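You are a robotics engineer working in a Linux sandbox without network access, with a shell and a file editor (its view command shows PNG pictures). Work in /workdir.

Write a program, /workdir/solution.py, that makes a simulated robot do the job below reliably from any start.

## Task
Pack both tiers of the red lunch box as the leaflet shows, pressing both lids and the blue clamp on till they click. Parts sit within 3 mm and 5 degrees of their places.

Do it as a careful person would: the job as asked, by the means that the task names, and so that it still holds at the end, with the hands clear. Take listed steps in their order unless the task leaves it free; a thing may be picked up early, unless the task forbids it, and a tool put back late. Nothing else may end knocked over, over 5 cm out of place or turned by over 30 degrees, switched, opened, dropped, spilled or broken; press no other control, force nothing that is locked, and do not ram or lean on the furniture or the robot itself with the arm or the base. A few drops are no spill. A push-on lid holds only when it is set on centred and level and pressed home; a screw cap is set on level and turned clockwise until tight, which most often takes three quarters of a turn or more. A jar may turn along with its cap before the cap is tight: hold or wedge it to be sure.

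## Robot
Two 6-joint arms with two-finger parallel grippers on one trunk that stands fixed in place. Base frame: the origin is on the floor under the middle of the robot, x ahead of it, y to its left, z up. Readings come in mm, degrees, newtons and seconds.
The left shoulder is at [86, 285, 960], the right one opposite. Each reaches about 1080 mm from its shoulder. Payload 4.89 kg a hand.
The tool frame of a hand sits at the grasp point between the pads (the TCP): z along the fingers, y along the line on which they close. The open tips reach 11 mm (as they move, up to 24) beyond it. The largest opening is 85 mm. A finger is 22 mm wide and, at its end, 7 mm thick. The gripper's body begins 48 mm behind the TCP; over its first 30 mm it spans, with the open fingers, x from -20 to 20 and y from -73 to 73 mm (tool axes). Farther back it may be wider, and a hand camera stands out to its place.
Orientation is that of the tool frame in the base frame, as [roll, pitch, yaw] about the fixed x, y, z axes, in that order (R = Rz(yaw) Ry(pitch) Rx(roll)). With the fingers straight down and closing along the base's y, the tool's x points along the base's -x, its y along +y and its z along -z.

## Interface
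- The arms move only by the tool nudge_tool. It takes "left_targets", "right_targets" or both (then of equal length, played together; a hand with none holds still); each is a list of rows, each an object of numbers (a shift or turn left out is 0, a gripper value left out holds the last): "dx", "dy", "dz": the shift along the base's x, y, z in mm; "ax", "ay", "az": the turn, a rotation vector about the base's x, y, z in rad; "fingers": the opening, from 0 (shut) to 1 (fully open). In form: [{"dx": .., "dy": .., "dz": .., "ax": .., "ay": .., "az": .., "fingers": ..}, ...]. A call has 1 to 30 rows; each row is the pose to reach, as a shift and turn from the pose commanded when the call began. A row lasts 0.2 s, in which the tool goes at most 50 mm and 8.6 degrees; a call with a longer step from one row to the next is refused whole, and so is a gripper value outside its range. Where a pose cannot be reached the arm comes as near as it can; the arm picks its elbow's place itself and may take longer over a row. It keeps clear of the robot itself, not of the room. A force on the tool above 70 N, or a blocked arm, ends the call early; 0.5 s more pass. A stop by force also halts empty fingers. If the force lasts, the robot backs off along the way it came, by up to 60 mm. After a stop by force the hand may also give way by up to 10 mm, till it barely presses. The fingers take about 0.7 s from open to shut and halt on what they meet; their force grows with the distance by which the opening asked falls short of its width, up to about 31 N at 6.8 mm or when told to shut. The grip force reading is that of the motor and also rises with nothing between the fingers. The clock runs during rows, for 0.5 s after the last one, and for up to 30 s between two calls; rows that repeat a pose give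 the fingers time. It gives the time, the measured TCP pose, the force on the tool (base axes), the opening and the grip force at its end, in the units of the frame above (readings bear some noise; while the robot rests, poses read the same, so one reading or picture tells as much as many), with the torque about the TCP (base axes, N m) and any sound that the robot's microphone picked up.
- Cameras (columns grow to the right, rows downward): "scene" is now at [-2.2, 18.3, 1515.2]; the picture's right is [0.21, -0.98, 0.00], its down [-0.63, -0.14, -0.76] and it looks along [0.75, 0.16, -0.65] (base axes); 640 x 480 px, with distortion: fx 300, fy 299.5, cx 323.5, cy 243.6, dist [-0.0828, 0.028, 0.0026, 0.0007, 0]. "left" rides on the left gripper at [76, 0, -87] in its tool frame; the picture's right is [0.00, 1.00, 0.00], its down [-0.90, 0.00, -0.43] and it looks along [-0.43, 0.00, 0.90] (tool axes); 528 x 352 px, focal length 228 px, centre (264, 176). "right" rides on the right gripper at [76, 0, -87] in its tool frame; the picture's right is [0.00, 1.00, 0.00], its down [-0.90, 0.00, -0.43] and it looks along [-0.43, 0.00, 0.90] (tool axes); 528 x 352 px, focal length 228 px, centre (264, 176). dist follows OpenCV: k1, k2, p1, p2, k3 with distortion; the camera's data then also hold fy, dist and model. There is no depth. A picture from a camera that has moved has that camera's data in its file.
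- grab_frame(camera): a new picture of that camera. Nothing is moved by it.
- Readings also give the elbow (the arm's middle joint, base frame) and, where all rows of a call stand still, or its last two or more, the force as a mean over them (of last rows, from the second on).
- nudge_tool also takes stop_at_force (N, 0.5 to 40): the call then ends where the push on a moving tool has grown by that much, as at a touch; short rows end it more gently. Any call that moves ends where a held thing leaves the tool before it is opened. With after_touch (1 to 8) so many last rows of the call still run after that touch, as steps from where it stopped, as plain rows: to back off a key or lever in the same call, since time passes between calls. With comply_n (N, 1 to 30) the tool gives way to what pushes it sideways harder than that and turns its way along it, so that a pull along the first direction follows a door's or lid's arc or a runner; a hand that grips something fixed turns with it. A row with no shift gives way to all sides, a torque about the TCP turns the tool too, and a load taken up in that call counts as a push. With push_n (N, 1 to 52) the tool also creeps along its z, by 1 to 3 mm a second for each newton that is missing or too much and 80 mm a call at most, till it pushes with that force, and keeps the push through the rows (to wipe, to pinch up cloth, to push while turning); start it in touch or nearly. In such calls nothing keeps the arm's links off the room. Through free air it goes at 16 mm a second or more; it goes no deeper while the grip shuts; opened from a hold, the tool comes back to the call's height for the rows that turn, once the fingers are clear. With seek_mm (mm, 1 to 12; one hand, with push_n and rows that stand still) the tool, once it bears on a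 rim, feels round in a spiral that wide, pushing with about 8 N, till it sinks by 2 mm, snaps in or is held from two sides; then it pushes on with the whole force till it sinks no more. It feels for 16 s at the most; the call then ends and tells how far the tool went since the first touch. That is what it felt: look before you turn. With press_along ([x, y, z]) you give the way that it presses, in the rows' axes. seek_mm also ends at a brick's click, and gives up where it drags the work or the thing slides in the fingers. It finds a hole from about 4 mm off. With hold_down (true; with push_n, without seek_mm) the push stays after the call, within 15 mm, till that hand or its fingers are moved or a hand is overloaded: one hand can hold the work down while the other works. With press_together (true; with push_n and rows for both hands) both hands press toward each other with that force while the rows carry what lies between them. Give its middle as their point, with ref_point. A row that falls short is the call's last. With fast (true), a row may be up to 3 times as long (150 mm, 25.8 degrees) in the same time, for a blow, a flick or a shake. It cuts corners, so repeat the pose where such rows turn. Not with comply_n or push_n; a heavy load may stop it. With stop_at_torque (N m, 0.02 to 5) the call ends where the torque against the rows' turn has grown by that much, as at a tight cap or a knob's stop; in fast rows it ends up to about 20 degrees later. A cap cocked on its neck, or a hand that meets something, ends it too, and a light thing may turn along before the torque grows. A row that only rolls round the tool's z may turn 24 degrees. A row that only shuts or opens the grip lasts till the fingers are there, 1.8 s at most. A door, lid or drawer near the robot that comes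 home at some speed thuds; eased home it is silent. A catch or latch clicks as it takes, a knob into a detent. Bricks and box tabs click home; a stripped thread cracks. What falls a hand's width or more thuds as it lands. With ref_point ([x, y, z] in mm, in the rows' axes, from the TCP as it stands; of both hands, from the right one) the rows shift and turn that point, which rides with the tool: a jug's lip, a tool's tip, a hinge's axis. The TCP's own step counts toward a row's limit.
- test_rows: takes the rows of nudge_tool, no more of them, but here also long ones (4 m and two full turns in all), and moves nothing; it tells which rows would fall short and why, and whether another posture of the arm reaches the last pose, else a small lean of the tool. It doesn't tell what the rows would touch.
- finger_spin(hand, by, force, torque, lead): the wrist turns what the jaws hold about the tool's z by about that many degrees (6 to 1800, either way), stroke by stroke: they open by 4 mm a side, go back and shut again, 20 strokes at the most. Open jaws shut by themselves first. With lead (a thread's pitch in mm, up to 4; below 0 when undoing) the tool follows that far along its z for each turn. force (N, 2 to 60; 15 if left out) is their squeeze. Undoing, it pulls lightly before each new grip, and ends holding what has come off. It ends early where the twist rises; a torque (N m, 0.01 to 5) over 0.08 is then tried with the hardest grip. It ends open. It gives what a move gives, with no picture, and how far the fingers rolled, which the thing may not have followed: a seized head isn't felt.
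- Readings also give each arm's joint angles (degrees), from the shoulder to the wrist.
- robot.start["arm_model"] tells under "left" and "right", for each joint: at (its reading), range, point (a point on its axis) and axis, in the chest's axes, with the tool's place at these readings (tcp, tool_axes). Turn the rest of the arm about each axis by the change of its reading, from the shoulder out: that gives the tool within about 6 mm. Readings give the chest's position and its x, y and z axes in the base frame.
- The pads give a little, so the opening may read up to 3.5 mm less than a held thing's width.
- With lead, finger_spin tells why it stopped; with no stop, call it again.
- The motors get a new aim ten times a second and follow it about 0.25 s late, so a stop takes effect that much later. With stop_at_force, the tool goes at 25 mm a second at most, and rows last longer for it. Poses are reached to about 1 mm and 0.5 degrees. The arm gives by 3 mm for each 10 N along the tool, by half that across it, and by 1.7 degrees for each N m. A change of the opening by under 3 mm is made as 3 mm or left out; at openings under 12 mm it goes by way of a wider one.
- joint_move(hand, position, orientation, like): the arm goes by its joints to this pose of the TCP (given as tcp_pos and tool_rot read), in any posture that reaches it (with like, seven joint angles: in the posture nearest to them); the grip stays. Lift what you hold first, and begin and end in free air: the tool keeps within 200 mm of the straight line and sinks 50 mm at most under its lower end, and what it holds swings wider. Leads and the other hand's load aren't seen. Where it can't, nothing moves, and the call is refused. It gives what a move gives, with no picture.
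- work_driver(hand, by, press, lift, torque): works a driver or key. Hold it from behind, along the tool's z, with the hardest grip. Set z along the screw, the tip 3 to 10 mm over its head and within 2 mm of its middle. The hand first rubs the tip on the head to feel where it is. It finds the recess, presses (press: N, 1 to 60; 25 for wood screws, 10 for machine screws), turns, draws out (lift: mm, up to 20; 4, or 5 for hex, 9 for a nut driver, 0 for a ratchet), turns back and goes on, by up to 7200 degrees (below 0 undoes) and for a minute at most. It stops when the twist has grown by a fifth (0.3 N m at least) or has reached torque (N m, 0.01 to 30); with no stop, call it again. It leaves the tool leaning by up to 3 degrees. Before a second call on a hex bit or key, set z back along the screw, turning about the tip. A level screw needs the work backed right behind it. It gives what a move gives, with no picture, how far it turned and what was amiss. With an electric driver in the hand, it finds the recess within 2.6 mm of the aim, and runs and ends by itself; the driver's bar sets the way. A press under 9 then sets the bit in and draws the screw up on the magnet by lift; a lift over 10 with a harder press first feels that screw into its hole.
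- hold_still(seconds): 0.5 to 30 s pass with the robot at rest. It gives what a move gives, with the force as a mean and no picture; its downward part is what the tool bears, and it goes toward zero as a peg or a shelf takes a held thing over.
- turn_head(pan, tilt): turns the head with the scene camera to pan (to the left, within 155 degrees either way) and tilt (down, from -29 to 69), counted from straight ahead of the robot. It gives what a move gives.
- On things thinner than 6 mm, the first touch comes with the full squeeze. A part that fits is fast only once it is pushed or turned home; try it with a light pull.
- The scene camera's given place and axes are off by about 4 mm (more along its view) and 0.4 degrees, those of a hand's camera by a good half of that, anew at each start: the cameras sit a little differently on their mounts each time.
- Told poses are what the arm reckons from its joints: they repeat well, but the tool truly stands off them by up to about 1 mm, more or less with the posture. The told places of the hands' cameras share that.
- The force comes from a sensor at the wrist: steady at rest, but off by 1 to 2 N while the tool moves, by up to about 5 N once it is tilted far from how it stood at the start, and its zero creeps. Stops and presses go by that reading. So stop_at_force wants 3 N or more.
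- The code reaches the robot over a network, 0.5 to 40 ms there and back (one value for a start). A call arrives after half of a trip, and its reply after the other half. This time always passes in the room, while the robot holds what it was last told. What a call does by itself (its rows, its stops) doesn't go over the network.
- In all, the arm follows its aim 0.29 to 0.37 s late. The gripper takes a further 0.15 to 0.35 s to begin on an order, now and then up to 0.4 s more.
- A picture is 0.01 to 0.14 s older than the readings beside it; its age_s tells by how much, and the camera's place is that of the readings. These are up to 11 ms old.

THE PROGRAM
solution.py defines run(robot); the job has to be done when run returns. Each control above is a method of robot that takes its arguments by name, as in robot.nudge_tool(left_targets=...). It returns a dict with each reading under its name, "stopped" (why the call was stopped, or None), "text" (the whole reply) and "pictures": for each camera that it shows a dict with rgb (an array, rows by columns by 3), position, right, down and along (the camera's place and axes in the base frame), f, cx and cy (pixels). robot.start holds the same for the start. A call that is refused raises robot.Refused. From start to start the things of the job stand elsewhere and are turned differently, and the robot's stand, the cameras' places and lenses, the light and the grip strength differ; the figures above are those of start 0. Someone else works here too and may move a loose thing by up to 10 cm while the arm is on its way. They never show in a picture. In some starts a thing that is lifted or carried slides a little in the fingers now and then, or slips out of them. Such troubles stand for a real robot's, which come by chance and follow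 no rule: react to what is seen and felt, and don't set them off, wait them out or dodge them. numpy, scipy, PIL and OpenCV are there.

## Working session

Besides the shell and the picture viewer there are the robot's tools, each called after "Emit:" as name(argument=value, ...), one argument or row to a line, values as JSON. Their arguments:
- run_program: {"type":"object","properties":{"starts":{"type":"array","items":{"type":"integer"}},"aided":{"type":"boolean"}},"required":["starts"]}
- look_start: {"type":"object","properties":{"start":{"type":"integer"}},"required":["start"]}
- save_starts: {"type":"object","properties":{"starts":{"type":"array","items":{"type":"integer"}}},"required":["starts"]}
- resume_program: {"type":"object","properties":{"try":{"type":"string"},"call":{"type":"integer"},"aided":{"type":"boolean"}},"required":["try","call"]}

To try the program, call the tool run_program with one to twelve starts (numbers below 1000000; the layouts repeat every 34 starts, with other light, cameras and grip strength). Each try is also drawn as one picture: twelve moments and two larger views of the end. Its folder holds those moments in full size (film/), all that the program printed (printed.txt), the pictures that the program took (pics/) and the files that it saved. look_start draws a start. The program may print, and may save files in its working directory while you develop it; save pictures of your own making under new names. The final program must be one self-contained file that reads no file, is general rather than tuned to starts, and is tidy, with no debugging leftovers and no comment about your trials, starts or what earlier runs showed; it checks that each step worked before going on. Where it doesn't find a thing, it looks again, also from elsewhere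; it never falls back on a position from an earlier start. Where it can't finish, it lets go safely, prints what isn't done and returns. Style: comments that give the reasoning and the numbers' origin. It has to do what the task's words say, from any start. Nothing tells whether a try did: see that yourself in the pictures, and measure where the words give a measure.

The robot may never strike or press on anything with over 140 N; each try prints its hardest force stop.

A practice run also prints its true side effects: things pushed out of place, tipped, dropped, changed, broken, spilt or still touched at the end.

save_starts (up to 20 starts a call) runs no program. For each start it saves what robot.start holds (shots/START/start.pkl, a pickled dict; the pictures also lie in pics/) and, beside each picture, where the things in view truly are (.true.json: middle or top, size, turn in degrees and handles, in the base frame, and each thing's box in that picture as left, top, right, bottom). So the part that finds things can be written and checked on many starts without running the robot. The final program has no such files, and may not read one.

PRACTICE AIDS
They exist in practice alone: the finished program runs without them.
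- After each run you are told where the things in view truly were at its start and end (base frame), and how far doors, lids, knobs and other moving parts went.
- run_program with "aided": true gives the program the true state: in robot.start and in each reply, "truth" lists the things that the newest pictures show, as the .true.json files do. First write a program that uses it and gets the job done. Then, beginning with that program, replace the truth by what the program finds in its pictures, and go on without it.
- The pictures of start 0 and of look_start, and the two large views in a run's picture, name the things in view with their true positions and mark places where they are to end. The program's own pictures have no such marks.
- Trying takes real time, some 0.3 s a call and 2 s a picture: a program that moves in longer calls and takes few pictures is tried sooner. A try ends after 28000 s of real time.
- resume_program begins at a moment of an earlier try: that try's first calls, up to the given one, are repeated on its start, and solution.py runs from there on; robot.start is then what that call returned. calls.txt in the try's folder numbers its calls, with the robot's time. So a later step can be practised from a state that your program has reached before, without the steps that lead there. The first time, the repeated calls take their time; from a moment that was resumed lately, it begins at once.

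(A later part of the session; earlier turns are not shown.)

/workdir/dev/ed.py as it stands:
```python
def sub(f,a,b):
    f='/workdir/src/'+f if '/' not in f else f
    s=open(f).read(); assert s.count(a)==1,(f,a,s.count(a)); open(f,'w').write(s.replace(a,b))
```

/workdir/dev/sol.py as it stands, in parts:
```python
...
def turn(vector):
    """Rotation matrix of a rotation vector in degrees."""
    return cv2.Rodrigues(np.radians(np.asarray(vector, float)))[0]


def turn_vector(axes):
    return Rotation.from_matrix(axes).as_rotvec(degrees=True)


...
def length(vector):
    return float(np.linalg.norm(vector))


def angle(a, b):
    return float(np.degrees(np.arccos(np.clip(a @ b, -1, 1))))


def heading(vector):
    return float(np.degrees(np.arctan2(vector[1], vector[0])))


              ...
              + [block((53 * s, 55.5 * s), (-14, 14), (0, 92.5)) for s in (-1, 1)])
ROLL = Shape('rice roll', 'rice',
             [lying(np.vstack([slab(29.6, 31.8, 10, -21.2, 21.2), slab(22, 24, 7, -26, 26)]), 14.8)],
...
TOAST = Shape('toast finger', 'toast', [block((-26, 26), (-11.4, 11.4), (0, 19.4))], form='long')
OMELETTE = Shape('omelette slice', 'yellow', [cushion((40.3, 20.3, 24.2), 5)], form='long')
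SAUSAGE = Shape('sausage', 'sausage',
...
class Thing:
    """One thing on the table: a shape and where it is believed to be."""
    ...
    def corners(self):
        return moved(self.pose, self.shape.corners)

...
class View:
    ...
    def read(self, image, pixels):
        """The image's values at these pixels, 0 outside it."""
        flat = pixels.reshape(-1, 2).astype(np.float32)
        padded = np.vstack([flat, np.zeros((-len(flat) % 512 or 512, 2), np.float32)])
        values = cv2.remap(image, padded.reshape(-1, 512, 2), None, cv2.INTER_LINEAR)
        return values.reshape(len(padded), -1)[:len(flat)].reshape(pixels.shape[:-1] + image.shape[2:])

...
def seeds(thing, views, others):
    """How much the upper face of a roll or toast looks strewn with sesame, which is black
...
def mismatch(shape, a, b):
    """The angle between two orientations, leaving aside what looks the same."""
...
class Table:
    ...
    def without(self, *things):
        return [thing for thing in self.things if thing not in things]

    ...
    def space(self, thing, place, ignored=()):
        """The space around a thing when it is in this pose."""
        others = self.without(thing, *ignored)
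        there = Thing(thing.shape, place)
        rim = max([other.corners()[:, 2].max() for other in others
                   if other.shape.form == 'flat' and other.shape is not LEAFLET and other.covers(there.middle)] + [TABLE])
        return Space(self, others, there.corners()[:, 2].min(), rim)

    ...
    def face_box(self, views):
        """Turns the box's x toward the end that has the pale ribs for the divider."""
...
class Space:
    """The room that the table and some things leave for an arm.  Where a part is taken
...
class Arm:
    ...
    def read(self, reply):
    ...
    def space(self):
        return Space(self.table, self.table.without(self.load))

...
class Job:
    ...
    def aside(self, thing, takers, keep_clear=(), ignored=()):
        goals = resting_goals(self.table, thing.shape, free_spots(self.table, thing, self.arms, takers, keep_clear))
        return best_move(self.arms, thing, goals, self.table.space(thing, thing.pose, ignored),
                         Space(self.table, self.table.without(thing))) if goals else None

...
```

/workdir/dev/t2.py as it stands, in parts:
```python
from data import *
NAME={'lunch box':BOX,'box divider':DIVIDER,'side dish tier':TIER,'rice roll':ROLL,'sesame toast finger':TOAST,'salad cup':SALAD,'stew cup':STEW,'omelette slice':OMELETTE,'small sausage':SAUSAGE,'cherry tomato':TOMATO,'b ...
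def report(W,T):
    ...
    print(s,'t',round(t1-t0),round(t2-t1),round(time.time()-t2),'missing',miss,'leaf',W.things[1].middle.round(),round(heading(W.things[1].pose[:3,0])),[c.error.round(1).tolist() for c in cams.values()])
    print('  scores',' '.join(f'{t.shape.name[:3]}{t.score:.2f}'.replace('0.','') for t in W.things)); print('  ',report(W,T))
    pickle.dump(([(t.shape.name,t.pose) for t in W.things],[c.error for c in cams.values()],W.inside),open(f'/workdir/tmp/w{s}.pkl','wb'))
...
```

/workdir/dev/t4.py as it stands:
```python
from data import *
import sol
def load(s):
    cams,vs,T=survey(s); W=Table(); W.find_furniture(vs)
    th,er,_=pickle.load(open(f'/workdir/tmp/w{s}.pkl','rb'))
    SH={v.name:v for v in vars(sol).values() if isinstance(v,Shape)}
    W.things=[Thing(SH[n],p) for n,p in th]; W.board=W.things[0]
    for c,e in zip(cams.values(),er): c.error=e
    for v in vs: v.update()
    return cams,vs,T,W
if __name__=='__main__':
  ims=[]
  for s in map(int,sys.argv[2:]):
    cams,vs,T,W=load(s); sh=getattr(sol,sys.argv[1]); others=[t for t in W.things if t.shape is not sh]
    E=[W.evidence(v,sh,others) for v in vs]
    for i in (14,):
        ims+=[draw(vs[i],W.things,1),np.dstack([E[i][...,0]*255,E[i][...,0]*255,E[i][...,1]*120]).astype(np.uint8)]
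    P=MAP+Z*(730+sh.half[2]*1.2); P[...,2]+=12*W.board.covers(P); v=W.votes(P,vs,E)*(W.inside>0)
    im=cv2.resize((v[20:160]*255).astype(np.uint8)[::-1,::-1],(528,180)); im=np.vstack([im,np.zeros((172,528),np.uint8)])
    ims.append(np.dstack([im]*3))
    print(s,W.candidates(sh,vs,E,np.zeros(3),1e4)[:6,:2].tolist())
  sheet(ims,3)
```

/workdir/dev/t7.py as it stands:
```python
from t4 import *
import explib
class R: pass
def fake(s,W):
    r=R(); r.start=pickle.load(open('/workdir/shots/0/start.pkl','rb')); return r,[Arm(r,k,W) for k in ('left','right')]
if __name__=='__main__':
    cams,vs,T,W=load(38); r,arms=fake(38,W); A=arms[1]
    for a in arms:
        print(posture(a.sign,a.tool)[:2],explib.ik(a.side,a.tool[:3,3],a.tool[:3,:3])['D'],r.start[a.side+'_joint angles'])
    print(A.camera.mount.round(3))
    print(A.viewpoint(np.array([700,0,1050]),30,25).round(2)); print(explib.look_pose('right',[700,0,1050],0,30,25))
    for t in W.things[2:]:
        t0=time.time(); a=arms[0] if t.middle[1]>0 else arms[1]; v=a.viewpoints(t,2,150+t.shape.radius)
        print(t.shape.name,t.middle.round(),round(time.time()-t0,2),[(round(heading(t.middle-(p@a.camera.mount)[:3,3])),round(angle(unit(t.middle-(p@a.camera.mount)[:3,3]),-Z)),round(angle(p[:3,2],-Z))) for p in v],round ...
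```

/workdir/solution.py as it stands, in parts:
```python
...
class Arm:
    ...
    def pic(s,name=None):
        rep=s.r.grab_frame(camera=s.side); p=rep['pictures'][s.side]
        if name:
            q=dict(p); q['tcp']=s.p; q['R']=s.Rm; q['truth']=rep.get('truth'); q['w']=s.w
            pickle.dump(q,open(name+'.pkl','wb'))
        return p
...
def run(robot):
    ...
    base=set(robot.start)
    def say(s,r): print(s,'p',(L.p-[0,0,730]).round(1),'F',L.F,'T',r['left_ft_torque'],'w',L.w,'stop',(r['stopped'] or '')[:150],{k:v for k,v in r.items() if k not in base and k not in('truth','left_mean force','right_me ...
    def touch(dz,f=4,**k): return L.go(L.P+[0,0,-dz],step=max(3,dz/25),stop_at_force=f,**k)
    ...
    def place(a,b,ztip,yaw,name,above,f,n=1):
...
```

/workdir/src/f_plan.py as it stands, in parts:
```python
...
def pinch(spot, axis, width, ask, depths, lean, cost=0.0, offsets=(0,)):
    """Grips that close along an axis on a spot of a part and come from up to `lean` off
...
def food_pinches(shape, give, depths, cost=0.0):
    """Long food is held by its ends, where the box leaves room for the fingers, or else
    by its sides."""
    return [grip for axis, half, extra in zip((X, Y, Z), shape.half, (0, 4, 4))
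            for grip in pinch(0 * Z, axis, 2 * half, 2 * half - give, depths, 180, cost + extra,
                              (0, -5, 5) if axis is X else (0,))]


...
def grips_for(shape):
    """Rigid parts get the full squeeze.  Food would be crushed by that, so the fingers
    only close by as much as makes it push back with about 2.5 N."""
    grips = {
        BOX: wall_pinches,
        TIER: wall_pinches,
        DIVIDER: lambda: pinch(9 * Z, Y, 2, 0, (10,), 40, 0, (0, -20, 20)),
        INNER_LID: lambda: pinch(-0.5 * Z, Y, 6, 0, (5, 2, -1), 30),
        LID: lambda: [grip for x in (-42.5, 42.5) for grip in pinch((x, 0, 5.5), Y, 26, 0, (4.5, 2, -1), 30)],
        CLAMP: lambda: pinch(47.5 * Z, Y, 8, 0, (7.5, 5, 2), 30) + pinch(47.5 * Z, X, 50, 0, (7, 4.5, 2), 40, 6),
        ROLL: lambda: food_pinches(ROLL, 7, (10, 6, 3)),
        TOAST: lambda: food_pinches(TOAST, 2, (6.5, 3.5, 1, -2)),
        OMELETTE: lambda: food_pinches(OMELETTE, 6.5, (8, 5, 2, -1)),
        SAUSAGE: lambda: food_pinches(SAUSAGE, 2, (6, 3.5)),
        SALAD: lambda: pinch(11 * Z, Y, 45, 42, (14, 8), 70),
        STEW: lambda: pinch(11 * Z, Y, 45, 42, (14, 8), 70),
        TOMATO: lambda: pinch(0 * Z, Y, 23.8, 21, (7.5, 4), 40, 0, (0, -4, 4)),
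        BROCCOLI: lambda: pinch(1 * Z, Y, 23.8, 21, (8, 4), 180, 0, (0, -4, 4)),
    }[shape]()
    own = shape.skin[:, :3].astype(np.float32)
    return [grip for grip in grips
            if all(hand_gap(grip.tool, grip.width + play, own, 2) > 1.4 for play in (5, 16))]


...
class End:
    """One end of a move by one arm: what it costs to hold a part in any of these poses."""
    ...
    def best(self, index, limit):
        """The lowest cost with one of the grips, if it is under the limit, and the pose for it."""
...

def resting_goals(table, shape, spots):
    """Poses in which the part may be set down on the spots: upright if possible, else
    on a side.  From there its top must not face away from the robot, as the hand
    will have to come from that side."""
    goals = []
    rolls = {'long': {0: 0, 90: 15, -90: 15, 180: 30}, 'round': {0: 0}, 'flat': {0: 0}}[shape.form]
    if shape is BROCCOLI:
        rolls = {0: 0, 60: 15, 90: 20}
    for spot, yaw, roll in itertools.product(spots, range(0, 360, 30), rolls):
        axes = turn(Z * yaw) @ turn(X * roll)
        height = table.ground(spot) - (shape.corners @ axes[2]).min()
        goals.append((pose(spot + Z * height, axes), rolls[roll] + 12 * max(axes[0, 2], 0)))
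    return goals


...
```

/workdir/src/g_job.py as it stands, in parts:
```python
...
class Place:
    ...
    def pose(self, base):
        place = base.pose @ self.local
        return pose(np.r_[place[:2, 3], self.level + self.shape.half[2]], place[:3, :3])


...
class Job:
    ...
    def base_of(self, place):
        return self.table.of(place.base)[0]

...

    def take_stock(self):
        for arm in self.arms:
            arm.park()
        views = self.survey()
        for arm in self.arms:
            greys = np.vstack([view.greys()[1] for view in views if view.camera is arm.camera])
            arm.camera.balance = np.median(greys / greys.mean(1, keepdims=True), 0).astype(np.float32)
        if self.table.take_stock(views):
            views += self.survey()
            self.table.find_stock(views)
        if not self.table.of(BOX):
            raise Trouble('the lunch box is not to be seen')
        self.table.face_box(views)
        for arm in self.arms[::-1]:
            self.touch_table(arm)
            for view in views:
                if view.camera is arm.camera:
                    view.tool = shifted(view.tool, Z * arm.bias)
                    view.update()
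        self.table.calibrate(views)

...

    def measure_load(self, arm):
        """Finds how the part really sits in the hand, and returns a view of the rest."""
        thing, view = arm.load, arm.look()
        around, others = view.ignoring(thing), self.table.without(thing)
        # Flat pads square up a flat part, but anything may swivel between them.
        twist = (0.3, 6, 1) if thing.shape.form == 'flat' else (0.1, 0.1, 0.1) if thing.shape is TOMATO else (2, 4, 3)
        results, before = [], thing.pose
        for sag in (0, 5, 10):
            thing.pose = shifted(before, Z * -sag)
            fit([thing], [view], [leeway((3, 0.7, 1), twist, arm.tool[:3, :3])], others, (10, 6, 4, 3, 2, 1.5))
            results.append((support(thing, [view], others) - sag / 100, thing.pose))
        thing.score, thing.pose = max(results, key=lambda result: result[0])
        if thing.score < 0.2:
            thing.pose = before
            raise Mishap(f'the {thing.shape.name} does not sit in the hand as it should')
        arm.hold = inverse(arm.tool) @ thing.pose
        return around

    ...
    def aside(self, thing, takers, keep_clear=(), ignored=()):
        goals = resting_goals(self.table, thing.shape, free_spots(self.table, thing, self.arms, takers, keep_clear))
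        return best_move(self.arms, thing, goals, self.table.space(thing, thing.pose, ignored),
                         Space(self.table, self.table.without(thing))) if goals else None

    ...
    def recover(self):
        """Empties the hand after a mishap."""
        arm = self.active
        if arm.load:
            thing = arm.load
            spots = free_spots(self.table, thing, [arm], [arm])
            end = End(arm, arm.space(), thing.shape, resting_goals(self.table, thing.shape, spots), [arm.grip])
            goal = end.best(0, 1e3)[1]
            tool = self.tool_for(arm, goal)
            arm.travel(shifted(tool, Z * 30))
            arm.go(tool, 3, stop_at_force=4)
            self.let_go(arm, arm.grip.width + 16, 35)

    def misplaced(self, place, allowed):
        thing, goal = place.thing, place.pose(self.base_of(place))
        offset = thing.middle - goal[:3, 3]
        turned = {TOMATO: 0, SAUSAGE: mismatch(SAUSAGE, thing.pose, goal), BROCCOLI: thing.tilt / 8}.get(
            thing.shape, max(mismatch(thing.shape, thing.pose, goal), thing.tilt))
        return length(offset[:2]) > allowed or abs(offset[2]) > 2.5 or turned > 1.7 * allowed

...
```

```bash
cd /workdir/dev && python - <<'E'
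from ed import sub
sub('f_plan.py',"(0, -5, 5) if axis is X else (0,))]","(0, -5, 5) if axis is X else (0, -9, 9))]")
sub('f_plan.py',"INNER_LID: lambda: pinch(-0.5 * Z, Y, 6, 0, (5, 2, -1), 30),","INNER_LID: lambda: pinch(-0.5 * Z, Y, 6, 0, (5, 2, -1), 30) + pinch(-0.5 * Z, X, 60, 0, (5, 2, -1), 30, 8),")
sub('f_plan.py',"LID: lambda: [grip for x in (-42.5, 42.5) for grip in pinch((x, 0, 5.5), Y, 26, 0, (4.5, 2, -1), 30)],","""LID: lambda: [grip for x in (-42.5, 42.5) for axis, width, cost in ((Y, 26, 0), (X, 52, 6))
                      for grip in pinch((x, 0, 5.5), axis, width, 0, (4.5, 2, -1), 30, cost)],""")
E
cat > t13.py <<'E'
from t7 import *
np.set_printoptions(suppress=True,linewidth=200,precision=1)
s=41
cams,vs,T,W=load(s); r,arms=fake(s,W); J=Job(r); J.table=W; J.arms=arms; W.face_box(vs)
th=max(W.of(OMELETTE),key=lambda t:t.tilt); p=J.places[10]; 
m=J.aside(th,arms); print(m.cost,m.goal); th.pose=m.goal
g=grips_for(OMELETTE)
for arm in arms:
    take=End(arm,W.space(th,th.pose),OMELETTE,[(th.pose,0)],g)
    put=End(arm,Space(W,W.without(th)),OMELETTE,[x for x in resting_goals(W,OMELETTE,[th.middle*(1,1,0)]) if x[1]<5],g)
    b=np.array([x.cost for x in g])+take.least.min(0)+put.least.min(0)
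    for j in np.argsort(b)[:6]: print(arm.side,b[j],take.least[0,j],take.best(j,99)[0],put.best(j,99)[0],take.tools[0,j][:3,2])
s=45
cams,vs,T,W=load(s); r,arms=fake(s,W); th=min(W.of(SAUSAGE),key=lambda t:length(t.middle-(934,29,740))); print(th.pose,[(t.shape.name,t.middle) for t in W.things if length(t.middle-th.middle)<130],W.things[1].middle)
g=grips_for(SAUSAGE)
for arm in arms:
    take=End(arm,W.space(th,th.pose),SAUSAGE,[(th.pose,0)],g); b=take.least[0]
    for j in np.argsort(b)[:6]: print(arm.side,b[j],take.best(j,99)[0],take.tools[0,j][:3,2],g[j].width)
E
python t13.py
```

```text
16.291640714430848 [[  0.   -0.   -1.  648. ]
 [  1.    0.    0.   40. ]
 [  0.   -1.    0.  740.1]
 [  0.    0.    0.    1. ]]
left 12.05 4.000000000000002 4.004067723441182 6.25406772344118 [ 0.6 -0.  -0.8]
left 12.050000000000004 6.250000000000003 6.254067723441183 4.004067723441182 [ 0.8 -0.  -0.6]
left 12.883333333333338 6.250000000000003 6.254067723441183 4.004067723441182 [ 0.8 -0.  -0.6]
left 12.982996316915257 4.932996316915257 4.937064040356437 6.25406772344118 [ 0.6 -0.  -0.8]
left 13.034522883915567 7.234522883915565 7.238590607356745 4.004067723441182 [ 0.8 -0.  -0.6]
left 13.049999999999999 2.250000000000001 2.2540677234411812 9.45245232998201 [ 0.5 -0.  -0.9]
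right 12.05 4.000000000000002 4.004067723441182 6.25406772344118 [ 0.6 -0.  -0.8]
right 12.050000000000004 6.250000000000003 6.254067723441183 4.004067723441182 [ 0.8 -0.  -0.6]
right 12.836878243382593 4.786878243382592 4.790945966823772 6.25406772344118 [ 0.6 -0.  -0.8]
right 12.883333333333338 6.250000000000003 6.254067723441183 4.004067723441182 [ 0.8 -0.  -0.6]
right 12.899237482037194 7.099237482037191 7.103305205478371 4.004067723441182 [ 0.8 -0.  -0.6]
right 13.049999999999999 2.250000000000001 2.2540677234411812 9.004067723441178 [ 0.5 -0.  -0.9]
[[  0.2  -1.   -0.  933.9]
 [  1.    0.2   0.   28.6]
 [ -0.   -0.    1.  740.1]
 [  0.    0.    0.    1. ]] [('salad cup', array([927.1, 131.9, 743.5])), ('stew cup', array([859. , -38.6, 755.5])), ('sausage', array([933.9,  28.6, 740.1]))] [1083.9  -50.   858.9]
left 1.1312841535192506 inf [ 0.2 -0.1 -1. ] 44.0
left 1.2766402771956362 inf [ 0.4 -0.1 -0.9] 44.0
left 1.370741576625541 inf [ 0.2 -0.1 -1. ] 44.0
left 2.6546761820447613 inf [ 0.5 -0.1 -0.8] 44.0
left 4.532622207747788 inf [ 0.7 -0.1 -0.7] 44.0
left inf inf [-0.7  0.8 -0. ] 17.6
right 2.5709504036155035 inf [ 0.4 -0.1 -0.9] 44.0
right 2.7302165890256047 inf [ 0.5 -0.1 -0.8] 44.0
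right 3.162846884401012 3.3103660545421283 [ 0.1  0.5 -0.9] 17.6
right 3.162846884401012 3.3103660545421283 [ 0.1  0.5 -0.9] 17.6
right 3.1964781968506832 3.3439973669917995 [ 0.1  0.5 -0.9] 17.6
right 3.1964781968506832 3.3439973669917995 [ 0.1  0.5 -0.9] 17.6
```

```bash
cd /workdir && ls runs/011_start28/pics | head; head -8 runs/011_start28/calls.txt | cut -c1-200; df -h /workdir | tail -1; cd dev && python - <<'E'
from ed import sub
sub('f_plan.py','''def resting_goals(table, shape, spots):
    """Poses in which the part may be set down on the spots: upright if possible, else
    on a side.  From there its top must not face away from the robot, as the hand
    will have to come from that side."""
    goals = []
''','''def resting_goals(table, thing, spots):
    """Poses in which the thing may be set down on the spots: upright if possible, else on
    a side.  Then its top had better face the robot, as the hand will have to come from
    there, and another way than now, where it could not be righted."""
    goals, shape = [], thing.shape
''')
sub('f_plan.py',"        goals.append((pose(spot + Z * height, axes), rolls[roll] + 12 * max(axes[0, 2], 0)))\n",
"""        again = 0 < abs(roll) < 180 and angle(axes[:, 2], thing.pose[:3, 2]) < 40
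        goals.append((pose(spot + Z * height, axes), rolls[roll] + 12 * max(axes[0, 2] + 0.5 * bool(roll), 0) + 8 * again))
""")
sub('g_job.py',"resting_goals(self.table, thing.shape, free_spots","resting_goals(self.table, thing, free_spots")
sub('g_job.py',"resting_goals(self.table, thing.shape, spots)","resting_goals(self.table, thing, spots)")
E
cat > hooks.py <<'E'


# ======================= development hooks (not part of the final program)
import pickle, time, traceback
np.set_printoptions(suppress=True, precision=1, linewidth=200)
_NAME = {'lunch box': BOX, 'box divider': DIVIDER, 'side dish tier': TIER, 'rice roll': ROLL, 'sesame toast finger': TOAST, 'salad cup': SALAD, 'stew cup': STEW, 'omelette slice': OMELETTE, 'small sausage': SAUSAGE, 'cherry tomato': TOMATO, 'broccoli floret': BROCCOLI}
_S = dict(truth=[], calls=0, pics=0, t=0, events=[], job=None, seen={}, verbose=False, last=None)


class _Robot:
    def __init__(self, robot):
        self._r = robot; self.start = robot.start; self.Refused = robot.Refused

    def __getattr__(self, name):
        f = getattr(self._r, name)

        def call(**kw):
            rep = f(**kw); _S['calls'] += 1; _S['last'] = rep
            if name == 'grab_frame':
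                _S['pics'] += 1; _S['truth'] = rep.get('truth') or []
            _S['t'] = rep.get('time_s', _S['t'])
            if rep.get('heard') or (rep.get('stopped') and 'as much as was asked' not in rep['stopped']):
                log('   !', rep.get('heard'), (rep.get('stopped') or '')[:200])
            return rep
        return call


def log(*a):
    print(f"[{_S['calls']} {_S['t']:.0f}s]", *a, flush=True)


def _true(thing):
    c = [t for t in _S['truth'] if _NAME.get(t['name']) is thing.shape]
    return min(c, key=lambda t: length(thing.middle - t['centre'])) if c else None


def _err(thing):
    t = _true(thing)
    if not t:
        return '(no truth)'
    sh = thing.shape
    y = t['yaw'] + (90 if sh in (ROLL, TOAST, DIVIDER) else 0)
    dy = (heading(thing.pose[:3, 0]) - y + 90) % 180 - 90 if sh.form != 'round' else 0
    return f"err {thing.middle - t['centre']} yaw {dy:.1f} tilt {thing.tilt:.0f}/{t['tilt']}"


def _event(kind, thing, views, **more):
    job = _S['job']
    _S['events'].append(dict(kind=kind, call=_S['calls'], subject=job.table.things.index(thing) if thing in job.table.things else None,
        things=[(t.shape.name, t.pose, t.packed) for t in job.table.things], truth=_S['truth'],
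        views=[(v.number, v.side, v.tool, v.opening) for v in views], **more))


def _wrap(cls, name):
    def deco(g):
        f = getattr(cls, name)
        static = isinstance(cls.__dict__[name], staticmethod)
        h = lambda *a, **k: g(f, *a, **k)
        setattr(cls, name, staticmethod(h) if static else h)
    return deco


@_wrap(Arm, 'look')
def _(f, arm):
    v = f(arm); v.number, v.side, v.opening = _S['calls'], arm.side, arm.opening
    _S['view'] = v
    return v


@_wrap(Job, 'take_stock')
def _(f, job):
    _S['job'] = job; f(job)
    log('stock', ' '.join(f'{t.shape.name[:3]}{t.score:.2f}' for t in job.table.things), 'bias', [round(a.bias, 2) for a in job.arms], [a.camera.error for a in job.arms])


@_wrap(Table, 'locate')
def _(f, table, thing, views, radius):
    _event('locate', thing, views, radius=radius); before = thing.pose
    r = f(table, thing, views, radius)
    s = ''
    if thing.shape in (ROLL, TOAST):
        s = np.array([seeds(Thing(thing.shape, thing.pose @ pose(axes=turn(X * a))), views, table.without(thing)) for a in (0, 90, 180, 270)])
    log(f'  locate {thing.shape.name} r{radius} {r} at {thing.middle} s{thing.score:.2f} moved {length(thing.middle - before[:3, 3]):.1f}', _err(thing), s)
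    return r


@_wrap(Table, 'follow')
def _(f, table, base, views):
    _event('follow', base, views); before = base.pose
    r = f(table, base, views)
    log(f'  follow {base.shape.name} s{base.score:.2f} moved {base.middle - before[:3, 3]} {heading(base.pose[:3, 0]) - heading(before[:3, 0]):.2f}', _err(base))
    return r


@_wrap(Job, 'carry')
def _(f, job, thing, move, place=None):
    if move:
        a, b = move.start @ move.grip.tool, move.goal @ move.grip.tool
        log(f'MOVE {thing.shape.name} {move.arm.side} -> {"place" if place else move.goal[:3, 3]} c{move.cost:.1f} g{move.grip.cost:.1f} w{move.grip.width:.0f} lean {angle(a[:3, 2], -Z):.0f}>{angle(b[:3, 2], -Z):.0f} tilt {thing.tilt:.0f}>{angle(move.goal[:3, 2], Z):.0f}')
    return f(job, thing, move, place)


@_wrap(Job, 'take')
def _(f, job, thing, move):
    f(job, thing, move); arm = move.arm
    log(f'  took: opening {arm.opening} grip {_S["last"][arm.side + "_grasp_force"]} F {arm.force}')


@_wrap(Job, 'measure_load')
def _(f, job, arm):
    before, thing = arm.hold, arm.load
    try:
        return f(job, arm)
    finally:
        now = thing.pose; thing.pose = arm.tool @ before; _event('load', thing, [_S['view']]); thing.pose = now
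        log(f'  in hand s{thing.score:.2f} shift {arm.hold[:3, 3] - before[:3, 3]} turn {turn_vector(arm.hold[:3, :3] @ before[:3, :3].T)} opening {arm.opening}', _err(thing))


@_wrap(Job, 'feel')
def _(f, arm, above, step):
    F, T = arm.force, arm.torque
    r = f(arm, above, step)
    log(f'  feel above {above:.1f} F {F}>{arm.force} T {T * 100}>{arm.torque * 100} -> {arm.load.pose[:3, :3].T @ r[:3, 3]}')
    return r


@_wrap(Job, 'seat')
def _(f, job, arm, tool, place):
    try:
        f(job, arm, tool, place)
    finally:
        log(f'  seated at {place.pose(job.base_of(place))[:3, :3].T @ (arm.tool[:3, 3] - tool[:3, 3])} F {arm.force}')


@_wrap(Job, 'let_go')
def _(f, job, arm, opening, lift):
    log(f'  let go at bottom {arm.load.corners()[:, 2].min() - TABLE if arm.load else 0:.1f} F {arm.force} opening {arm.opening}>{opening:.1f}')
    f(job, arm, opening, lift)


@_wrap(Job, 'misplaced')
def _(f, job, place, allowed):
    r = f(job, place, allowed); thing = place.thing; base = job.base_of(place); goal = place.pose(base)
    t, b = _true(thing), _true(base); s = ''
    if t and b:
        a = min((b['yaw'], b['yaw'] + 180), key=lambda a: -turn(Z * a)[:, 0] @ base.pose[:3, 0])
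        s = f"TRUE {turn(Z * -a) @ (np.array(t['centre']) - b['centre']) * (1, 1, 0) - place.local[:3, 3]} tilt {t['tilt']}"
    if r or not place.done:
        log(f'  check {thing.shape.name} {"OFF" if r else "ok"} {base.pose[:3, :3].T @ (thing.middle - goal[:3, 3])} turn {mismatch(thing.shape, thing.pose, goal):.1f}', s)
    return r


_run = run


def run(robot):
    t0 = time.time()
    try:
        _run(_Robot(robot))
    except Exception:
        traceback.print_exc(); print(traceback.format_exc())
    job = _S['job']
    if job:
        pickle.dump(dict(events=_S['events'], inside=job.table.inside, edge=job.table.edge,
                         cameras={a.side: a.camera.__dict__ for a in job.arms}), open('events.pkl', 'wb'))
    log('END pics', _S['pics'], 'real', round(time.time() - t0), 'cpu', round(time.process_time()))
E
cat > build.py <<'E'
import sys,glob
src=''.join(open(f).read() for f in sorted(glob.glob('/workdir/src/*.py')))
for extra in sys.argv[1:]:
    src+=open(f'/workdir/dev/{extra}.py').read()
compile(src,'solution.py','exec'); open('/workdir/solution.py','w').write(src); print(len(src.splitlines()),'lines')
E
python build.py hooks; python -m pyflakes ../solution.py 2>&1 | head
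```

```text
000_left.json
000_left.png
000_right.json
000_right.png
000_scene.json
000_scene.png
014_left.json
014_left.png
020_left.json
020_left.png
1 1.6 s nudge_tool
2 3.9 s nudge_tool
3 5.0 s nudge_tool
4 5.8 s nudge_tool
5 7.7 s nudge_tool
6 8.6 s nudge_tool
7 10.9 s nudge_tool
8 12.4 s nudge_tool
/dev/vda        252G  2.1G   80G   3% /
2092 lines
python3.13: No module named pyflakes
```

Emit:
run_program(
  starts=[34,36,37,38],
  aided=true,
)

```text
start 34: the program ran to its end; ended at 771 s after 368 calls; force stops 0; side effects: bx rice broken; picture: runs/012_start34/film.png
truly, at the start (base frame, mm): lunch box middle [755.0, 228.0, 753.0], turned -175.0 degrees; box divider middle [579.0, 204.0, 747.0], turned -176.0 degrees; side dish tier middle [723.0, 380.0, 753.0], turned -1.0 degrees; rice roll middle [730.0, -286.0, 745.0], turned -9.0 degrees; rice roll middle [951.0, 115.0, 745.0], turned 38.0 degrees; rice roll middle [885.0, -261.0, 745.0], turned 135.0 degrees; sesame toast finger middle [689.0, 107.0, 746.0], turned 60.0 degrees; sesame toast finger middle [732.0, -66.0, 752.0], turned -127.0 degrees; salad cup middle [916.0, 242.0, 743.0], turned -135.0 degrees; stew cup middle [675.0, 9.0, 755.0], turned -78.0 degrees; omelette slice middle [880.0, 139.0, 740.0], turned 11.0 degrees; omelette slice middle [587.0, -143.0, 742.0], turned 82.0 degrees; small sausage middle [854.0, -108.0, 751.0], turned 169.0 degrees; small sausage middle [987.0, -218.0, 739.0], turned 43.0 degrees; cherry tomato middle [593.0, -211.0, 741.0], turned -22.0 degrees; cherry tomato middle [710.0, -169.0, 753.0], turned -171.0 degrees
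truly, at the end (base frame, mm): lunch box middle [755.0, 228.0, 753.0], turned -176.0 degrees; box divider middle [730.0, 227.0, 751.0], turned 4.0 degrees; side dish tier middle [723.0, 380.0, 753.0], turned -1.0 degrees; rice roll middle [786.0, 230.0, 749.0], turned 5.0 degrees; rice roll middle [819.0, 234.0, 749.0], turned 3.0 degrees; rice roll middle [751.0, 229.0, 749.0], turned -176.0 degrees; sesame toast finger middle [689.0, 107.0, 746.0], turned 60.0 degrees; sesame toast finger middle [732.0, -66.0, 752.0], turned -127.0 degrees; salad cup middle [916.0, 242.0, 743.0], turned -135.0 degrees; stew cup middle [675.0, 9.0, 755.0], turned -78.0 degrees; omelette slice middle [880.0, 139.0, 740.0], turned 11.0 degrees; omelette slice middle [587.0, -143.0, 742.0], turned 82.0 degrees; small sausage middle [854.0, -108.0, 751.0], turned 169.0 degrees; small sausage middle [987.0, -218.0, 739.0], turned 43.0 degrees; cherry tomato middle [593.0, -211.0, 741.0], turned -22.0 degrees; cherry tomato middle [710.0, -169.0, 753.0], turned -171.0 degrees
8.  404.  745.9] c17.3 g0.8 w52 lean 3>0 tilt 91>90
[297 624s]   took: opening 44.9 grip 1.5 F [ 1.   1.1 -0.5]
[299 628s]   in hand s0.60 shift [ 0.9 -0.8 -0.1] turn [ 0.2  2.8 -0.2] opening 44.9 err [-0.1 -1.2 -0.5] yaw 0.0 tilt 87/1
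[301 632s]   let go at bottom -1.2 F [-0.2  0.1 -0.1] opening 44.9>68.0
[310 648s]   locate rice roll r15 True at [887.  404.5 744.8] s0.47 moved 1.9 err [-1.   0.5 -0.2] yaw -0.7 tilt 0/0 [1.9 0.8 1.  0.6]
[310 648s] MOVE rice roll left -> place c1.0 g0.0 w52 lean 0>0 tilt 0>0
[317 660s]   took: opening 45.2 grip 1.1 F [-0.1  0.7 -0.5]
[319 665s]   in hand s0.61 shift [ 1.6 -1.3  1. ] turn [ 0.2  0.5 -0.5] opening 45.2 err [-0.1 -1.3  2.1] yaw -0.0 tilt 0/3
[319 665s]   follow lunch box s0.77 moved [-0.4 -0.   0. ] 0.03 err [0.3 0.7 0.2] yaw 0.4 tilt 0/0
[321 671s]   let go at bottom 4.1 F [0.4 0.  1.6] opening 45.2>62.0
[332 694s]   follow lunch box s0.70 moved [0.4 0.2 0. ] -0.04 err [0.7 0.9 0.2] yaw 0.4 tilt 0/0
[332 694s]   locate rice roll r15 True at [751.8 228.8 750.8] s0.56 moved 2.1 err [ 0.8 -0.2  1.8] yaw -0.3 tilt 96/0 [1.  1.  1.4 1.7]
[332 694s]   check rice roll OFF [-1.5 -0.2  2. ] turn 83.5 TRUE [-1.5 -1.3 -0. ] tilt 0
[332 694s] MOVE rice roll left -> [884.  344.  745.9] c16.7 g0.0 w52 lean 4>10 tilt 96>90
[340 711s]   took: opening 43.9 grip 2.0 F [-0.5  1.3  0. ]
[342 715s]   in hand s0.64 shift [1.4 1.2 0.3] turn [-0.1  1.5  1.2] opening 43.9 err [-0.9 -0.   2.1] yaw -1.3 tilt 89/7
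[344 718s]   let go at bottom 0.3 F [ 0.3 -0.1  3.1] opening 43.9>68.0
[353 736s]   locate rice roll r15 True at [883.6 343.4 746.6] s0.56 moved 0.9 err [-1.4  1.4  1.6] yaw 0.1 tilt 3/0 [2.  0.9 1.  0.9]
[353 736s] MOVE rice roll left -> place c1.0 g0.0 w52 lean 3>0 tilt 3>0
[360 752s]    ! None stopped in row 4 (left hand): the held thing left the tool; the commanded pose is now the measured one
[361 753s]   took: opening 45.6 grip 0.0 F [ 0.6  0.1 -0.3]
[363 757s]   in hand s0.56 shift [ 0.7 -1.2  0.9] turn [ 0.3  1.1 -0.2] opening 45.6 err [-0.4 -1.3  2.3] yaw 0.6 tilt 1/0
[363 757s]   follow lunch box s0.79 moved [-0.2 -0.2  0. ] 0.14 err [0.5 0.6 0.2] yaw 0.5 tilt 0/0
[365 763s]   let go at bottom 3.7 F [-0.5  0.4  1.3] opening 43.5>62.0
Stopping: the rice roll does not get into its place. Not done: rice roll, toast finger, toast finger, white lid, upper tier, salad cup, stew cup, omelette slice, omelette slice, sausage, sausage, broccoli, broccoli, tomato, tomato, red lid, clamp
[368 771s] END pics 91 real 266 cpu 35

start 36: the program ran to its end; ended at 857 s after 402 calls; force stops 0; side effects: none; picture: runs/012_start36/film.png
truly, at the start (base frame, mm): lunch box middle [774.0, 193.0, 753.0], turned -95.0 degrees; box divider middle [678.0, 362.0, 747.0], turned 21.0 degrees; side dish tier middle [803.0, 396.0, 753.0], turned 106.0 degrees; rice roll middle [921.0, 187.0, 745.0], turned -88.0 degrees; rice roll middle [799.0, 28.0, 757.0], turned 56.0 degrees; rice roll middle [702.0, -288.0, 745.0], turned -31.0 degrees; sesame toast finger middle [778.0, -300.0, 740.0], turned 108.0 degrees; sesame toast finger middle [630.0, -125.0, 752.0], turned 51.0 degrees; salad cup middle [656.0, 166.0, 743.0], turned -108.0 degrees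; stew cup middle [929.0, -152.0, 751.0], turned 129.0 degrees; omelette slice middle [597.0, 97.0, 742.0], turned -9.0 degrees; omelette slice middle [964.0, 268.0, 742.0], turned 86.0 degrees; small sausage middle [905.0, 25.0, 751.0], turned -68.0 degrees; small sausage middle [596.0, -253.0, 739.0], turned 89.0 degrees; cherry tomato middle [595.0, -182.0, 741.0], turned -66.0 degrees; cherry tomato middle [871.0, -225.0, 753.0], turned 82.0 degrees
truly, at the end (base frame, mm): lunch box middle [774.0, 192.0, 753.0], turned -95.0 degrees; box divider middle [772.0, 166.0, 751.0], turned -96.0 degrees; side dish tier middle [803.0, 396.0, 753.0], turned 106.0 degrees; rice roll middle [781.0, 256.0, 749.0], turned -95.0 degrees; rice roll middle [777.0, 221.0, 749.0], turned -95.0 degrees; rice roll middle [775.0, 187.0, 749.0], turned 84.0 degrees; sesame toast finger middle [778.0, -300.0, 740.0], turned 108.0 degrees; sesame toast finger middle [630.0, -125.0, 752.0], turned 51.0 degrees; salad cup middle [656.0, 166.0, 743.0], turned -108.0 degrees; stew cup middle [929.0, -152.0, 751.0], turned 129.0 degrees; omelette slice middle [597.0, 97.0, 742.0], turned -9.0 degrees; omelette slice middle [964.0, 268.0, 742.0], turned 86.0 degrees; small sausage middle [905.0, 25.0, 751.0], turned -68.0 degrees; small sausage middle [596.0, -253.0, 739.0], turned 89.0 degrees; cherry tomato middle [595.0, -182.0, 741.0], turned -66.0 degrees; cherry tomato middle [871.0, -225.0, 753.0], turned 82.0 degrees
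749.9] s0.71 moved 13.4 err [-0.1  0.3  0.9] yaw 1.8 tilt 90/0 [1.  2.7 3.5 1. ]
[321 681s] MOVE rice roll left -> [668.  324.  745.9] c16.9 g0.8 w52 lean 0>0 tilt 90>90
[329 701s]   took: opening 45.6 grip 2.3 F [ 0.7 -0.6 -1.5]
[332 709s]   in hand s0.59 shift [0.6 0.9 0.9] turn [ 1.2 -2.2  0.3] opening 45.6 err [-0.2 -0.6  0.5] yaw -0.2 tilt 88/0
[334 713s]   let go at bottom -0.1 F [-0.1 -0.4  1.5] opening 46.0>68.0
[343 729s]   locate rice roll r15 True at [668.9 324.1 745.9] s0.78 moved 0.7 err [-0.1  0.1  0.9] yaw -0.0 tilt 2/0 [3.  1.3 1.  0.9]
[343 729s] MOVE rice roll left -> place c0.8 g0.0 w52 lean 2>0 tilt 2>0
[351 747s]   took: opening 46.0 grip 2.5 F [ 0.9 -1.  -1.2]
[353 750s]   in hand s0.58 shift [-0.   1.   0.1] turn [ 0.4 -0.3  0.7] opening 46.0 err [-1.3  0.1  0.8] yaw -0.8 tilt 1/3
[353 750s]   follow lunch box s0.81 moved [ 0.1  0.1 -0. ] 0.09 err [0.3 0.2 0. ] yaw -0.1 tilt 0/0
[355 756s]   let go at bottom 4.8 F [ 0.7 -0.5  2.2] opening 46.0>60.0
[365 777s]   follow lunch box s0.72 moved [-0.1 -0.2  0. ] -0.03 err [0.2 0.  0. ] yaw -0.1 tilt 0/0
[365 777s]   locate rice roll r15 True at [775.2 187.1 749.9] s0.67 moved 1.2 err [0.2 0.1 0.9] yaw 0.8 tilt 90/0 [3.3 2.9 6.4 1. ]
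[365 777s]   check rice roll OFF [-0.6  1.5  1.1] turn 90.0 TRUE [-0.5  1.4 -0. ] tilt 0
[365 777s] MOVE rice roll left -> [648.  264.  745.9] c16.5 g0.8 w52 lean 0>0 tilt 90>90
[372 790s]   took: opening 46.0 grip 2.2 F [ 0.8 -0.5 -1. ]
[374 794s]   in hand s0.68 shift [-0.1  0.7  1.3] turn [ 1.3 -0.4  0.6] opening 46.0 err [0.6 0.8 0.8] yaw -0.7 tilt 91/0
[376 798s]   let go at bottom 0.5 F [ 0.5 -0.4 -0.6] opening 46.0>68.0
[387 823s]   locate rice roll r15 True at [647.7 263.3 745.8] s0.80 moved 0.9 err [-0.3  0.3  0.8] yaw -0.2 tilt 2/0 [2.8 1.3 1.  1. ]
[387 823s] MOVE rice roll left -> place c0.8 g0.0 w52 lean 2>0 tilt 2>0
[395 839s]   took: opening 46.0 grip 2.4 F [ 1.1  0.  -1.2]
[397 843s]   in hand s0.69 shift [ 0.3 -1.1 -0.4] turn [-0.6  0.9 -0.4] opening 46.0 err [-1.1 -0.5  0.3] yaw 0.7 tilt 1/2
[397 843s]   follow lunch box s0.71 moved [ 0.2 -0.1 -0. ] 0.00 err [ 0.3 -0.1  0. ] yaw -0.1 tilt 0/0
[399 849s]   let go at bottom 4.5 F [ 1.  -0.6  0.1] opening 46.0>60.0
Stopping: the rice roll does not get into its place. Not done: rice roll, toast finger, toast finger, white lid, upper tier, salad cup, stew cup, omelette slice, omelette slice, sausage, sausage, broccoli, broccoli, tomato, tomato, red lid, clamp
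[402 857s] END pics 97 real 290 cpu 37

start 37: the program ran to its end; ended at 921 s after 446 calls; force stops 0; side effects: none; picture: runs/012_start37/film.png
truly, at the start (base frame, mm): lunch box middle [815.0, -17.0, 753.0], turned -90.0 degrees; box divider middle [705.0, 67.0, 747.0], turned 172.0 degrees; side dish tier middle [690.0, 208.0, 753.0], turned 3.0 degrees; rice roll middle [965.0, -326.0, 745.0], turned -10.0 degrees; rice roll middle [650.0, -510.0, 745.0], turned 69.0 degrees; rice roll middle [865.0, -177.0, 757.0], turned 164.0 degrees; sesame toast finger middle [622.0, -398.0, 752.0], turned -177.0 degrees; sesame toast finger middle [587.0, -130.0, 740.0], turned -20.0 degrees; salad cup middle [596.0, -28.0, 743.0], turned -144.0 degrees; stew cup middle [847.0, -297.0, 755.0], turned 38.0 degrees; omelette slice middle [657.0, -68.0, 742.0], turned 83.0 degrees; omelette slice middle [960.0, -208.0, 742.0], turned -18.0 degrees; small sausage middle [890.0, -407.0, 751.0], turned -1.0 degrees; small sausage middle [757.0, -299.0, 751.0], turned -29.0 degrees; cherry tomato middle [730.0, -489.0, 741.0], turned -133.0 degrees; cherry tomato middle [810.0, -184.0, 753.0], turned 150.0 degrees
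truly, at the end (base frame, mm): lunch box middle [804.0, -6.0, 753.0], turned -90.0 degrees; box divider middle [804.0, -32.0, 751.0], turned 90.0 degrees; side dish tier middle [690.0, 208.0, 753.0], turned 3.0 degrees; rice roll middle [640.0, 84.0, 746.0], turned -151.0 degrees; rice roll middle [650.0, -510.0, 745.0], turned 69.0 degrees; rice roll middle [805.0, 58.0, 749.0], turned 89.0 degrees; sesame toast finger middle [622.0, -398.0, 752.0], turned -177.0 degrees; sesame toast finger middle [587.0, -130.0, 740.0], turned -20.0 degrees; salad cup middle [596.0, -28.0, 743.0], turned -144.0 degrees; stew cup middle [847.0, -297.0, 755.0], turned 38.0 degrees; omelette slice middle [657.0, -68.0, 742.0], turned 83.0 degrees; omelette slice middle [960.0, -208.0, 742.0], turned -18.0 degrees; small sausage middle [890.0, -407.0, 751.0], turned -1.0 degrees; small sausage middle [757.0, -299.0, 751.0], turned -29.0 degrees; cherry tomato middle [730.0, -489.0, 741.0], turned -133.0 degrees; cherry tomato middle [810.0, -184.0, 753.0], turned 150.0 degrees
[381 773s]   locate rice roll r15 True at [806.1  20.5 750. ] s0.59 moved 3.0 err [ 0.1 -0.5  1. ] yaw -0.3 tilt 10/0 [1.7 0.7 1.  0.8]
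[381 773s]   check rice roll OFF [2.9 1.9 1.2] turn 10.2 TRUE [ 2.8  2.  -0. ] tilt 0
[381 773s] MOVE rice roll left -> place c2.8 g0.8 w52 lean 1>10 tilt 10>0
[389 792s]   took: opening 42.8 grip 3.4 F [ 0.3  0.1 -1.1]
[392 799s]   in hand s0.59 shift [ 1.1 -1.1 -0.3] turn [-1.8  2.5 -0.7] opening 42.8 err [-0.8 -0.5  1.3] yaw -0.0 tilt 3/10
[392 799s]   follow lunch box s0.73 moved [-0.1 -0.1  0. ] -0.06 err [ 0.  -0.4  0.2] yaw -0.3 tilt 0/0
[394 805s]   let go at bottom 4.9 F [-0.3  0.2  0.7] opening 43.2>60.0
[404 828s]   follow lunch box s0.67 moved [ 0.1 -0.2 -0. ] 0.04 err [ 0.1 -0.7  0.2] yaw -0.2 tilt 0/0
[404 828s]   locate rice roll r15 True at [804.8  25.3 750.1] s0.53 moved 2.3 err [-0.2 -0.7  1.1] yaw 1.5 tilt 8/0 [1.6 2.3 1.  0.7]
[404 828s]   check rice roll OFF [-2.1  0.6  1.3] turn 7.7 TRUE [-2.2  1.  -0. ] tilt 0
[404 828s] MOVE rice roll left -> place c2.8 g0.8 w52 lean 8>0 tilt 8>0
[412 845s]   took: opening 44.0 grip 2.9 F [ 0.1 -0.1 -0.7]
[415 852s]   in hand s0.44 shift [-0.  -1.1  0.2] turn [ 0.1  0.4 -1.1] opening 44.0 err [1.1 0.2 1.7] yaw 1.0 tilt 1/7
[415 852s]   follow lunch box s0.86 moved [0.  0.7 0. ] 0.06 err [ 0.2 -0.   0.2] yaw -0.2 tilt 0/0
[417 858s]   let go at bottom 4.5 F [0.2 0.1 0.6] opening 44.0>62.0
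[427 877s]   follow lunch box s0.69 moved [-0.  -0.7  0. ] -0.04 err [ 0.2 -0.7  0.2] yaw -0.2 tilt 0/0
[427 877s]   locate rice roll r15 True at [803.5  25.9 749. ] s0.46 moved 3.3 err [0.5 0.9 0. ] yaw 1.4 tilt 180/0 [1.  1.9 1.8 1.2]
[427 877s]   check rice roll OFF [-2.8 -0.8  0.2] turn 0.7 TRUE [-1.2 -1.  -0. ] tilt 0
[427 877s] MOVE rice roll right -> [640.   84.  745.9] c35.4 g1.4 w52 lean 30>60 tilt 180>90
[436 898s]    ! None stopped in row 4 (right hand): the held thing left the tool; the commanded pose is now the measured one
[437 899s]   took: opening 45.2 grip 1.4 F [ 1.  -0.1 -1.4]
[440 908s]   in hand s0.48 shift [-1.4 -0.1  0.2] turn [-1.1 -4.1 -3.4] opening 45.2 err [-1.2  0.5 -3. ] yaw 36.1 tilt 94/90
[442 912s]   let go at bottom -0.7 F [ 1.4  1.1 -1.4] opening 45.2>55.0
Stopping: the rice roll does not get into its place. Not done: rice roll, rice roll, toast finger, toast finger, white lid, upper tier, salad cup, stew cup, omelette slice, omelette slice, sausage, sausage, broccoli, broccoli, tomato, tomato, red lid, clamp
[446 921s] END pics 121 real 308 cpu 40

start 38: the program ran to its end; ended at 546 s after 293 calls; force stops 0; side effects: none; picture: runs/012_start38/film.png
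truly, at the start (base frame, mm): lunch box middle [756.0, 77.0, 753.0], turned -90.0 degrees; box divider middle [643.0, 266.0, 747.0], turned -33.0 degrees; side dish tier middle [826.0, 297.0, 753.0], turned 12.0 degrees; rice roll middle [590.0, -34.0, 745.0], turned -1.0 degrees; rice roll middle [600.0, -383.0, 745.0], turned 60.0 degrees; rice roll middle [955.0, -256.0, 752.0], turned -89.0 degrees; sesame toast finger middle [742.0, -367.0, 748.0], turned -16.0 degrees; sesame toast finger middle [614.0, -138.0, 746.0], turned -147.0 degrees; salad cup middle [755.0, -176.0, 755.0], turned 102.0 degrees; stew cup middle [807.0, -365.0, 750.0], turned 174.0 degrees; omelette slice middle [590.0, 38.0, 742.0], turned 68.0 degrees; omelette slice middle [666.0, -268.0, 754.0], turned 21.0 degrees; small sausage middle [779.0, -100.0, 751.0], turned 56.0 degrees; small sausage middle [921.0, 122.0, 739.0], turned 9.0 degrees; cherry tomato middle [867.0, 42.0, 741.0], turned -164.0 degrees; cherry tomato middle [920.0, -324.0, 753.0], turned -128.0 degrees
truly, at the end (base frame, mm): lunch box middle [756.0, 76.0, 753.0], turned -90.0 degrees; box divider middle [659.0, 388.0, 747.0], turned -90.0 degrees; side dish tier middle [826.0, 297.0, 753.0], turned 12.0 degrees; rice roll middle [590.0, -34.0, 745.0], turned -1.0 degrees; rice roll middle [600.0, -383.0, 745.0], turned 60.0 degrees; rice roll middle [955.0, -256.0, 752.0], turned -89.0 degrees; sesame toast finger middle [742.0, -367.0, 748.0], turned -16.0 degrees; sesame toast finger middle [614.0, -138.0, 746.0], turned -147.0 degrees; salad cup middle [755.0, -176.0, 755.0], turned 102.0 degrees; stew cup middle [807.0, -365.0, 750.0], turned 174.0 degrees; omelette slice middle [590.0, 38.0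, 742.0], turned 68.0 degrees; omelette slice middle [666.0, -268.0, 754.0], turned 21.0 degrees; small sausage middle [779.0, -100.0, 751.0], turned 56.0 degrees; small sausage middle [921.0, 122.0, 739.0], turned 9.0 degrees; cherry tomato middle [867.0, 42.0, 741.0], turned -164.0 degrees; cherry tomato middle [920.0, -324.0, 753.0], turned -128.0 degrees
eel above 34.3 F [0.1 1.2 1.2]>[-0.3  1.1  4. ] T [-16.   1.   0.]>[-14.  18.   0.] -> [-0.  -1.8  0. ]
[221 424s]   feel above 34.6 F [0.2 1.  1. ]>[0.  1.2 6.1] T [-13.   3.   0.]>[-13.  21.  -1.] -> [ 0.   2.4 -0. ]
[225 429s]   feel above 34.4 F [-0.1  1.3  0.6]>[0.5 1.1 5.8] T [-17.   0.   0.]>[-13.  26.  -1.] -> [-0.  -2.4  0. ]
[229 433s]   feel above 34.3 F [-0.1  0.9  1.3]>[-0.5  1.   4.4] T [-12.   1.  -1.]>[-11.  14.  -1.] -> [ 0.  3. -0.]
[233 438s]   feel above 34.1 F [-0.3  1.1  1.3]>[-0.8  1.1  4.4] T [-15.  -3.   1.]>[-11.  20.   1.] -> [ 0. -3. -0.]
[237 443s]   feel above 34.8 F [-0.2  1.3  1.3]>[0.1 0.8 6.2] T [-16.  -1.   0.]>[-7. 20.  0.] -> [-0.   3.6  0. ]
[241 448s]   feel above 34.6 F [-0.2  0.9  1.2]>[-0.1  1.1  6.6] T [-9.  1.  3.]>[-13.  17.   1.] -> [ 0.  -3.6 -0. ]
[245 453s]   feel above 34.6 F [-0.2  0.7  1.3]>[0.5 1.2 5.9] T [-9.  5.  1.]>[-13.  26.  -1.] -> [-0.   4.2  0. ]
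[249 458s]   feel above 34.3 F [-0.5  0.7  1.2]>[-0.9  0.8  6.6] T [-8. -3.  2.]>[-18.  27.   4.] -> [ 0.  -4.2 -0. ]
[252 461s]   seated at [-0.5 -0.4 67.2] F [0.1 1.2 0. ]
Trying again: the divider does not go in.
[254 468s]   let go at bottom -0.0 F [-0.2  0.9  0.2] opening 2.8>18.0
[261 481s]   locate divider r15 True at [655.7 388.8 747. ] s0.64 moved 4.5 err [ 0.7 -0.2  0. ] yaw -0.1 tilt 0/0 
[261 481s] MOVE divider left -> place c0.0 g0.0 w2 lean 0>0 tilt 0>0
[268 494s]   took: opening 2.8 grip 38.7 F [ 0.1  0.4 -0.5]
[270 497s]   in hand s0.10 shift [0. 0. 0.] turn [0. 0. 0.] opening 2.8 err [ 1.4 -0.1  0.1] yaw 0.4 tilt 0/0
Trying again: the divider does not sit in the hand as it should.
[272 504s]   let go at bottom 0.2 F [-0.1  0.6  0. ] opening 2.8>18.0
[279 517s]   locate divider r15 True at [660.  387.8 747. ] s0.68 moved 0.4 err [ 1.  -0.2  0. ] yaw -0.1 tilt 0/0 
[279 517s] MOVE divider left -> place c0.0 g0.0 w2 lean 0>0 tilt 0>0
[286 530s]   took: opening 2.8 grip 38.8 F [-0.1  0.8 -0.4]
[288 533s]   in hand s0.10 shift [0. 0. 0.] turn [0. 0. 0.] opening 2.8 err [ 0.9 -0.2 -0.7] yaw 0.5 tilt 0/0
Trying again: the divider does not sit in the hand as it should.
[290 540s]   let go at bottom 0.3 F [0.1 1.  0.3] opening 2.8>18.0
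Stopping: the divider does not get into its place. Not done: divider, rice roll, rice roll, rice roll, toast finger, toast finger, white lid, upper tier, salad cup, stew cup, omelette slice, omelette slice, sausage, sausage, broccoli, broccoli, tomato, tomato, red lid, clamp
[293 546s] END pics 59 real 204 cpu 22
```

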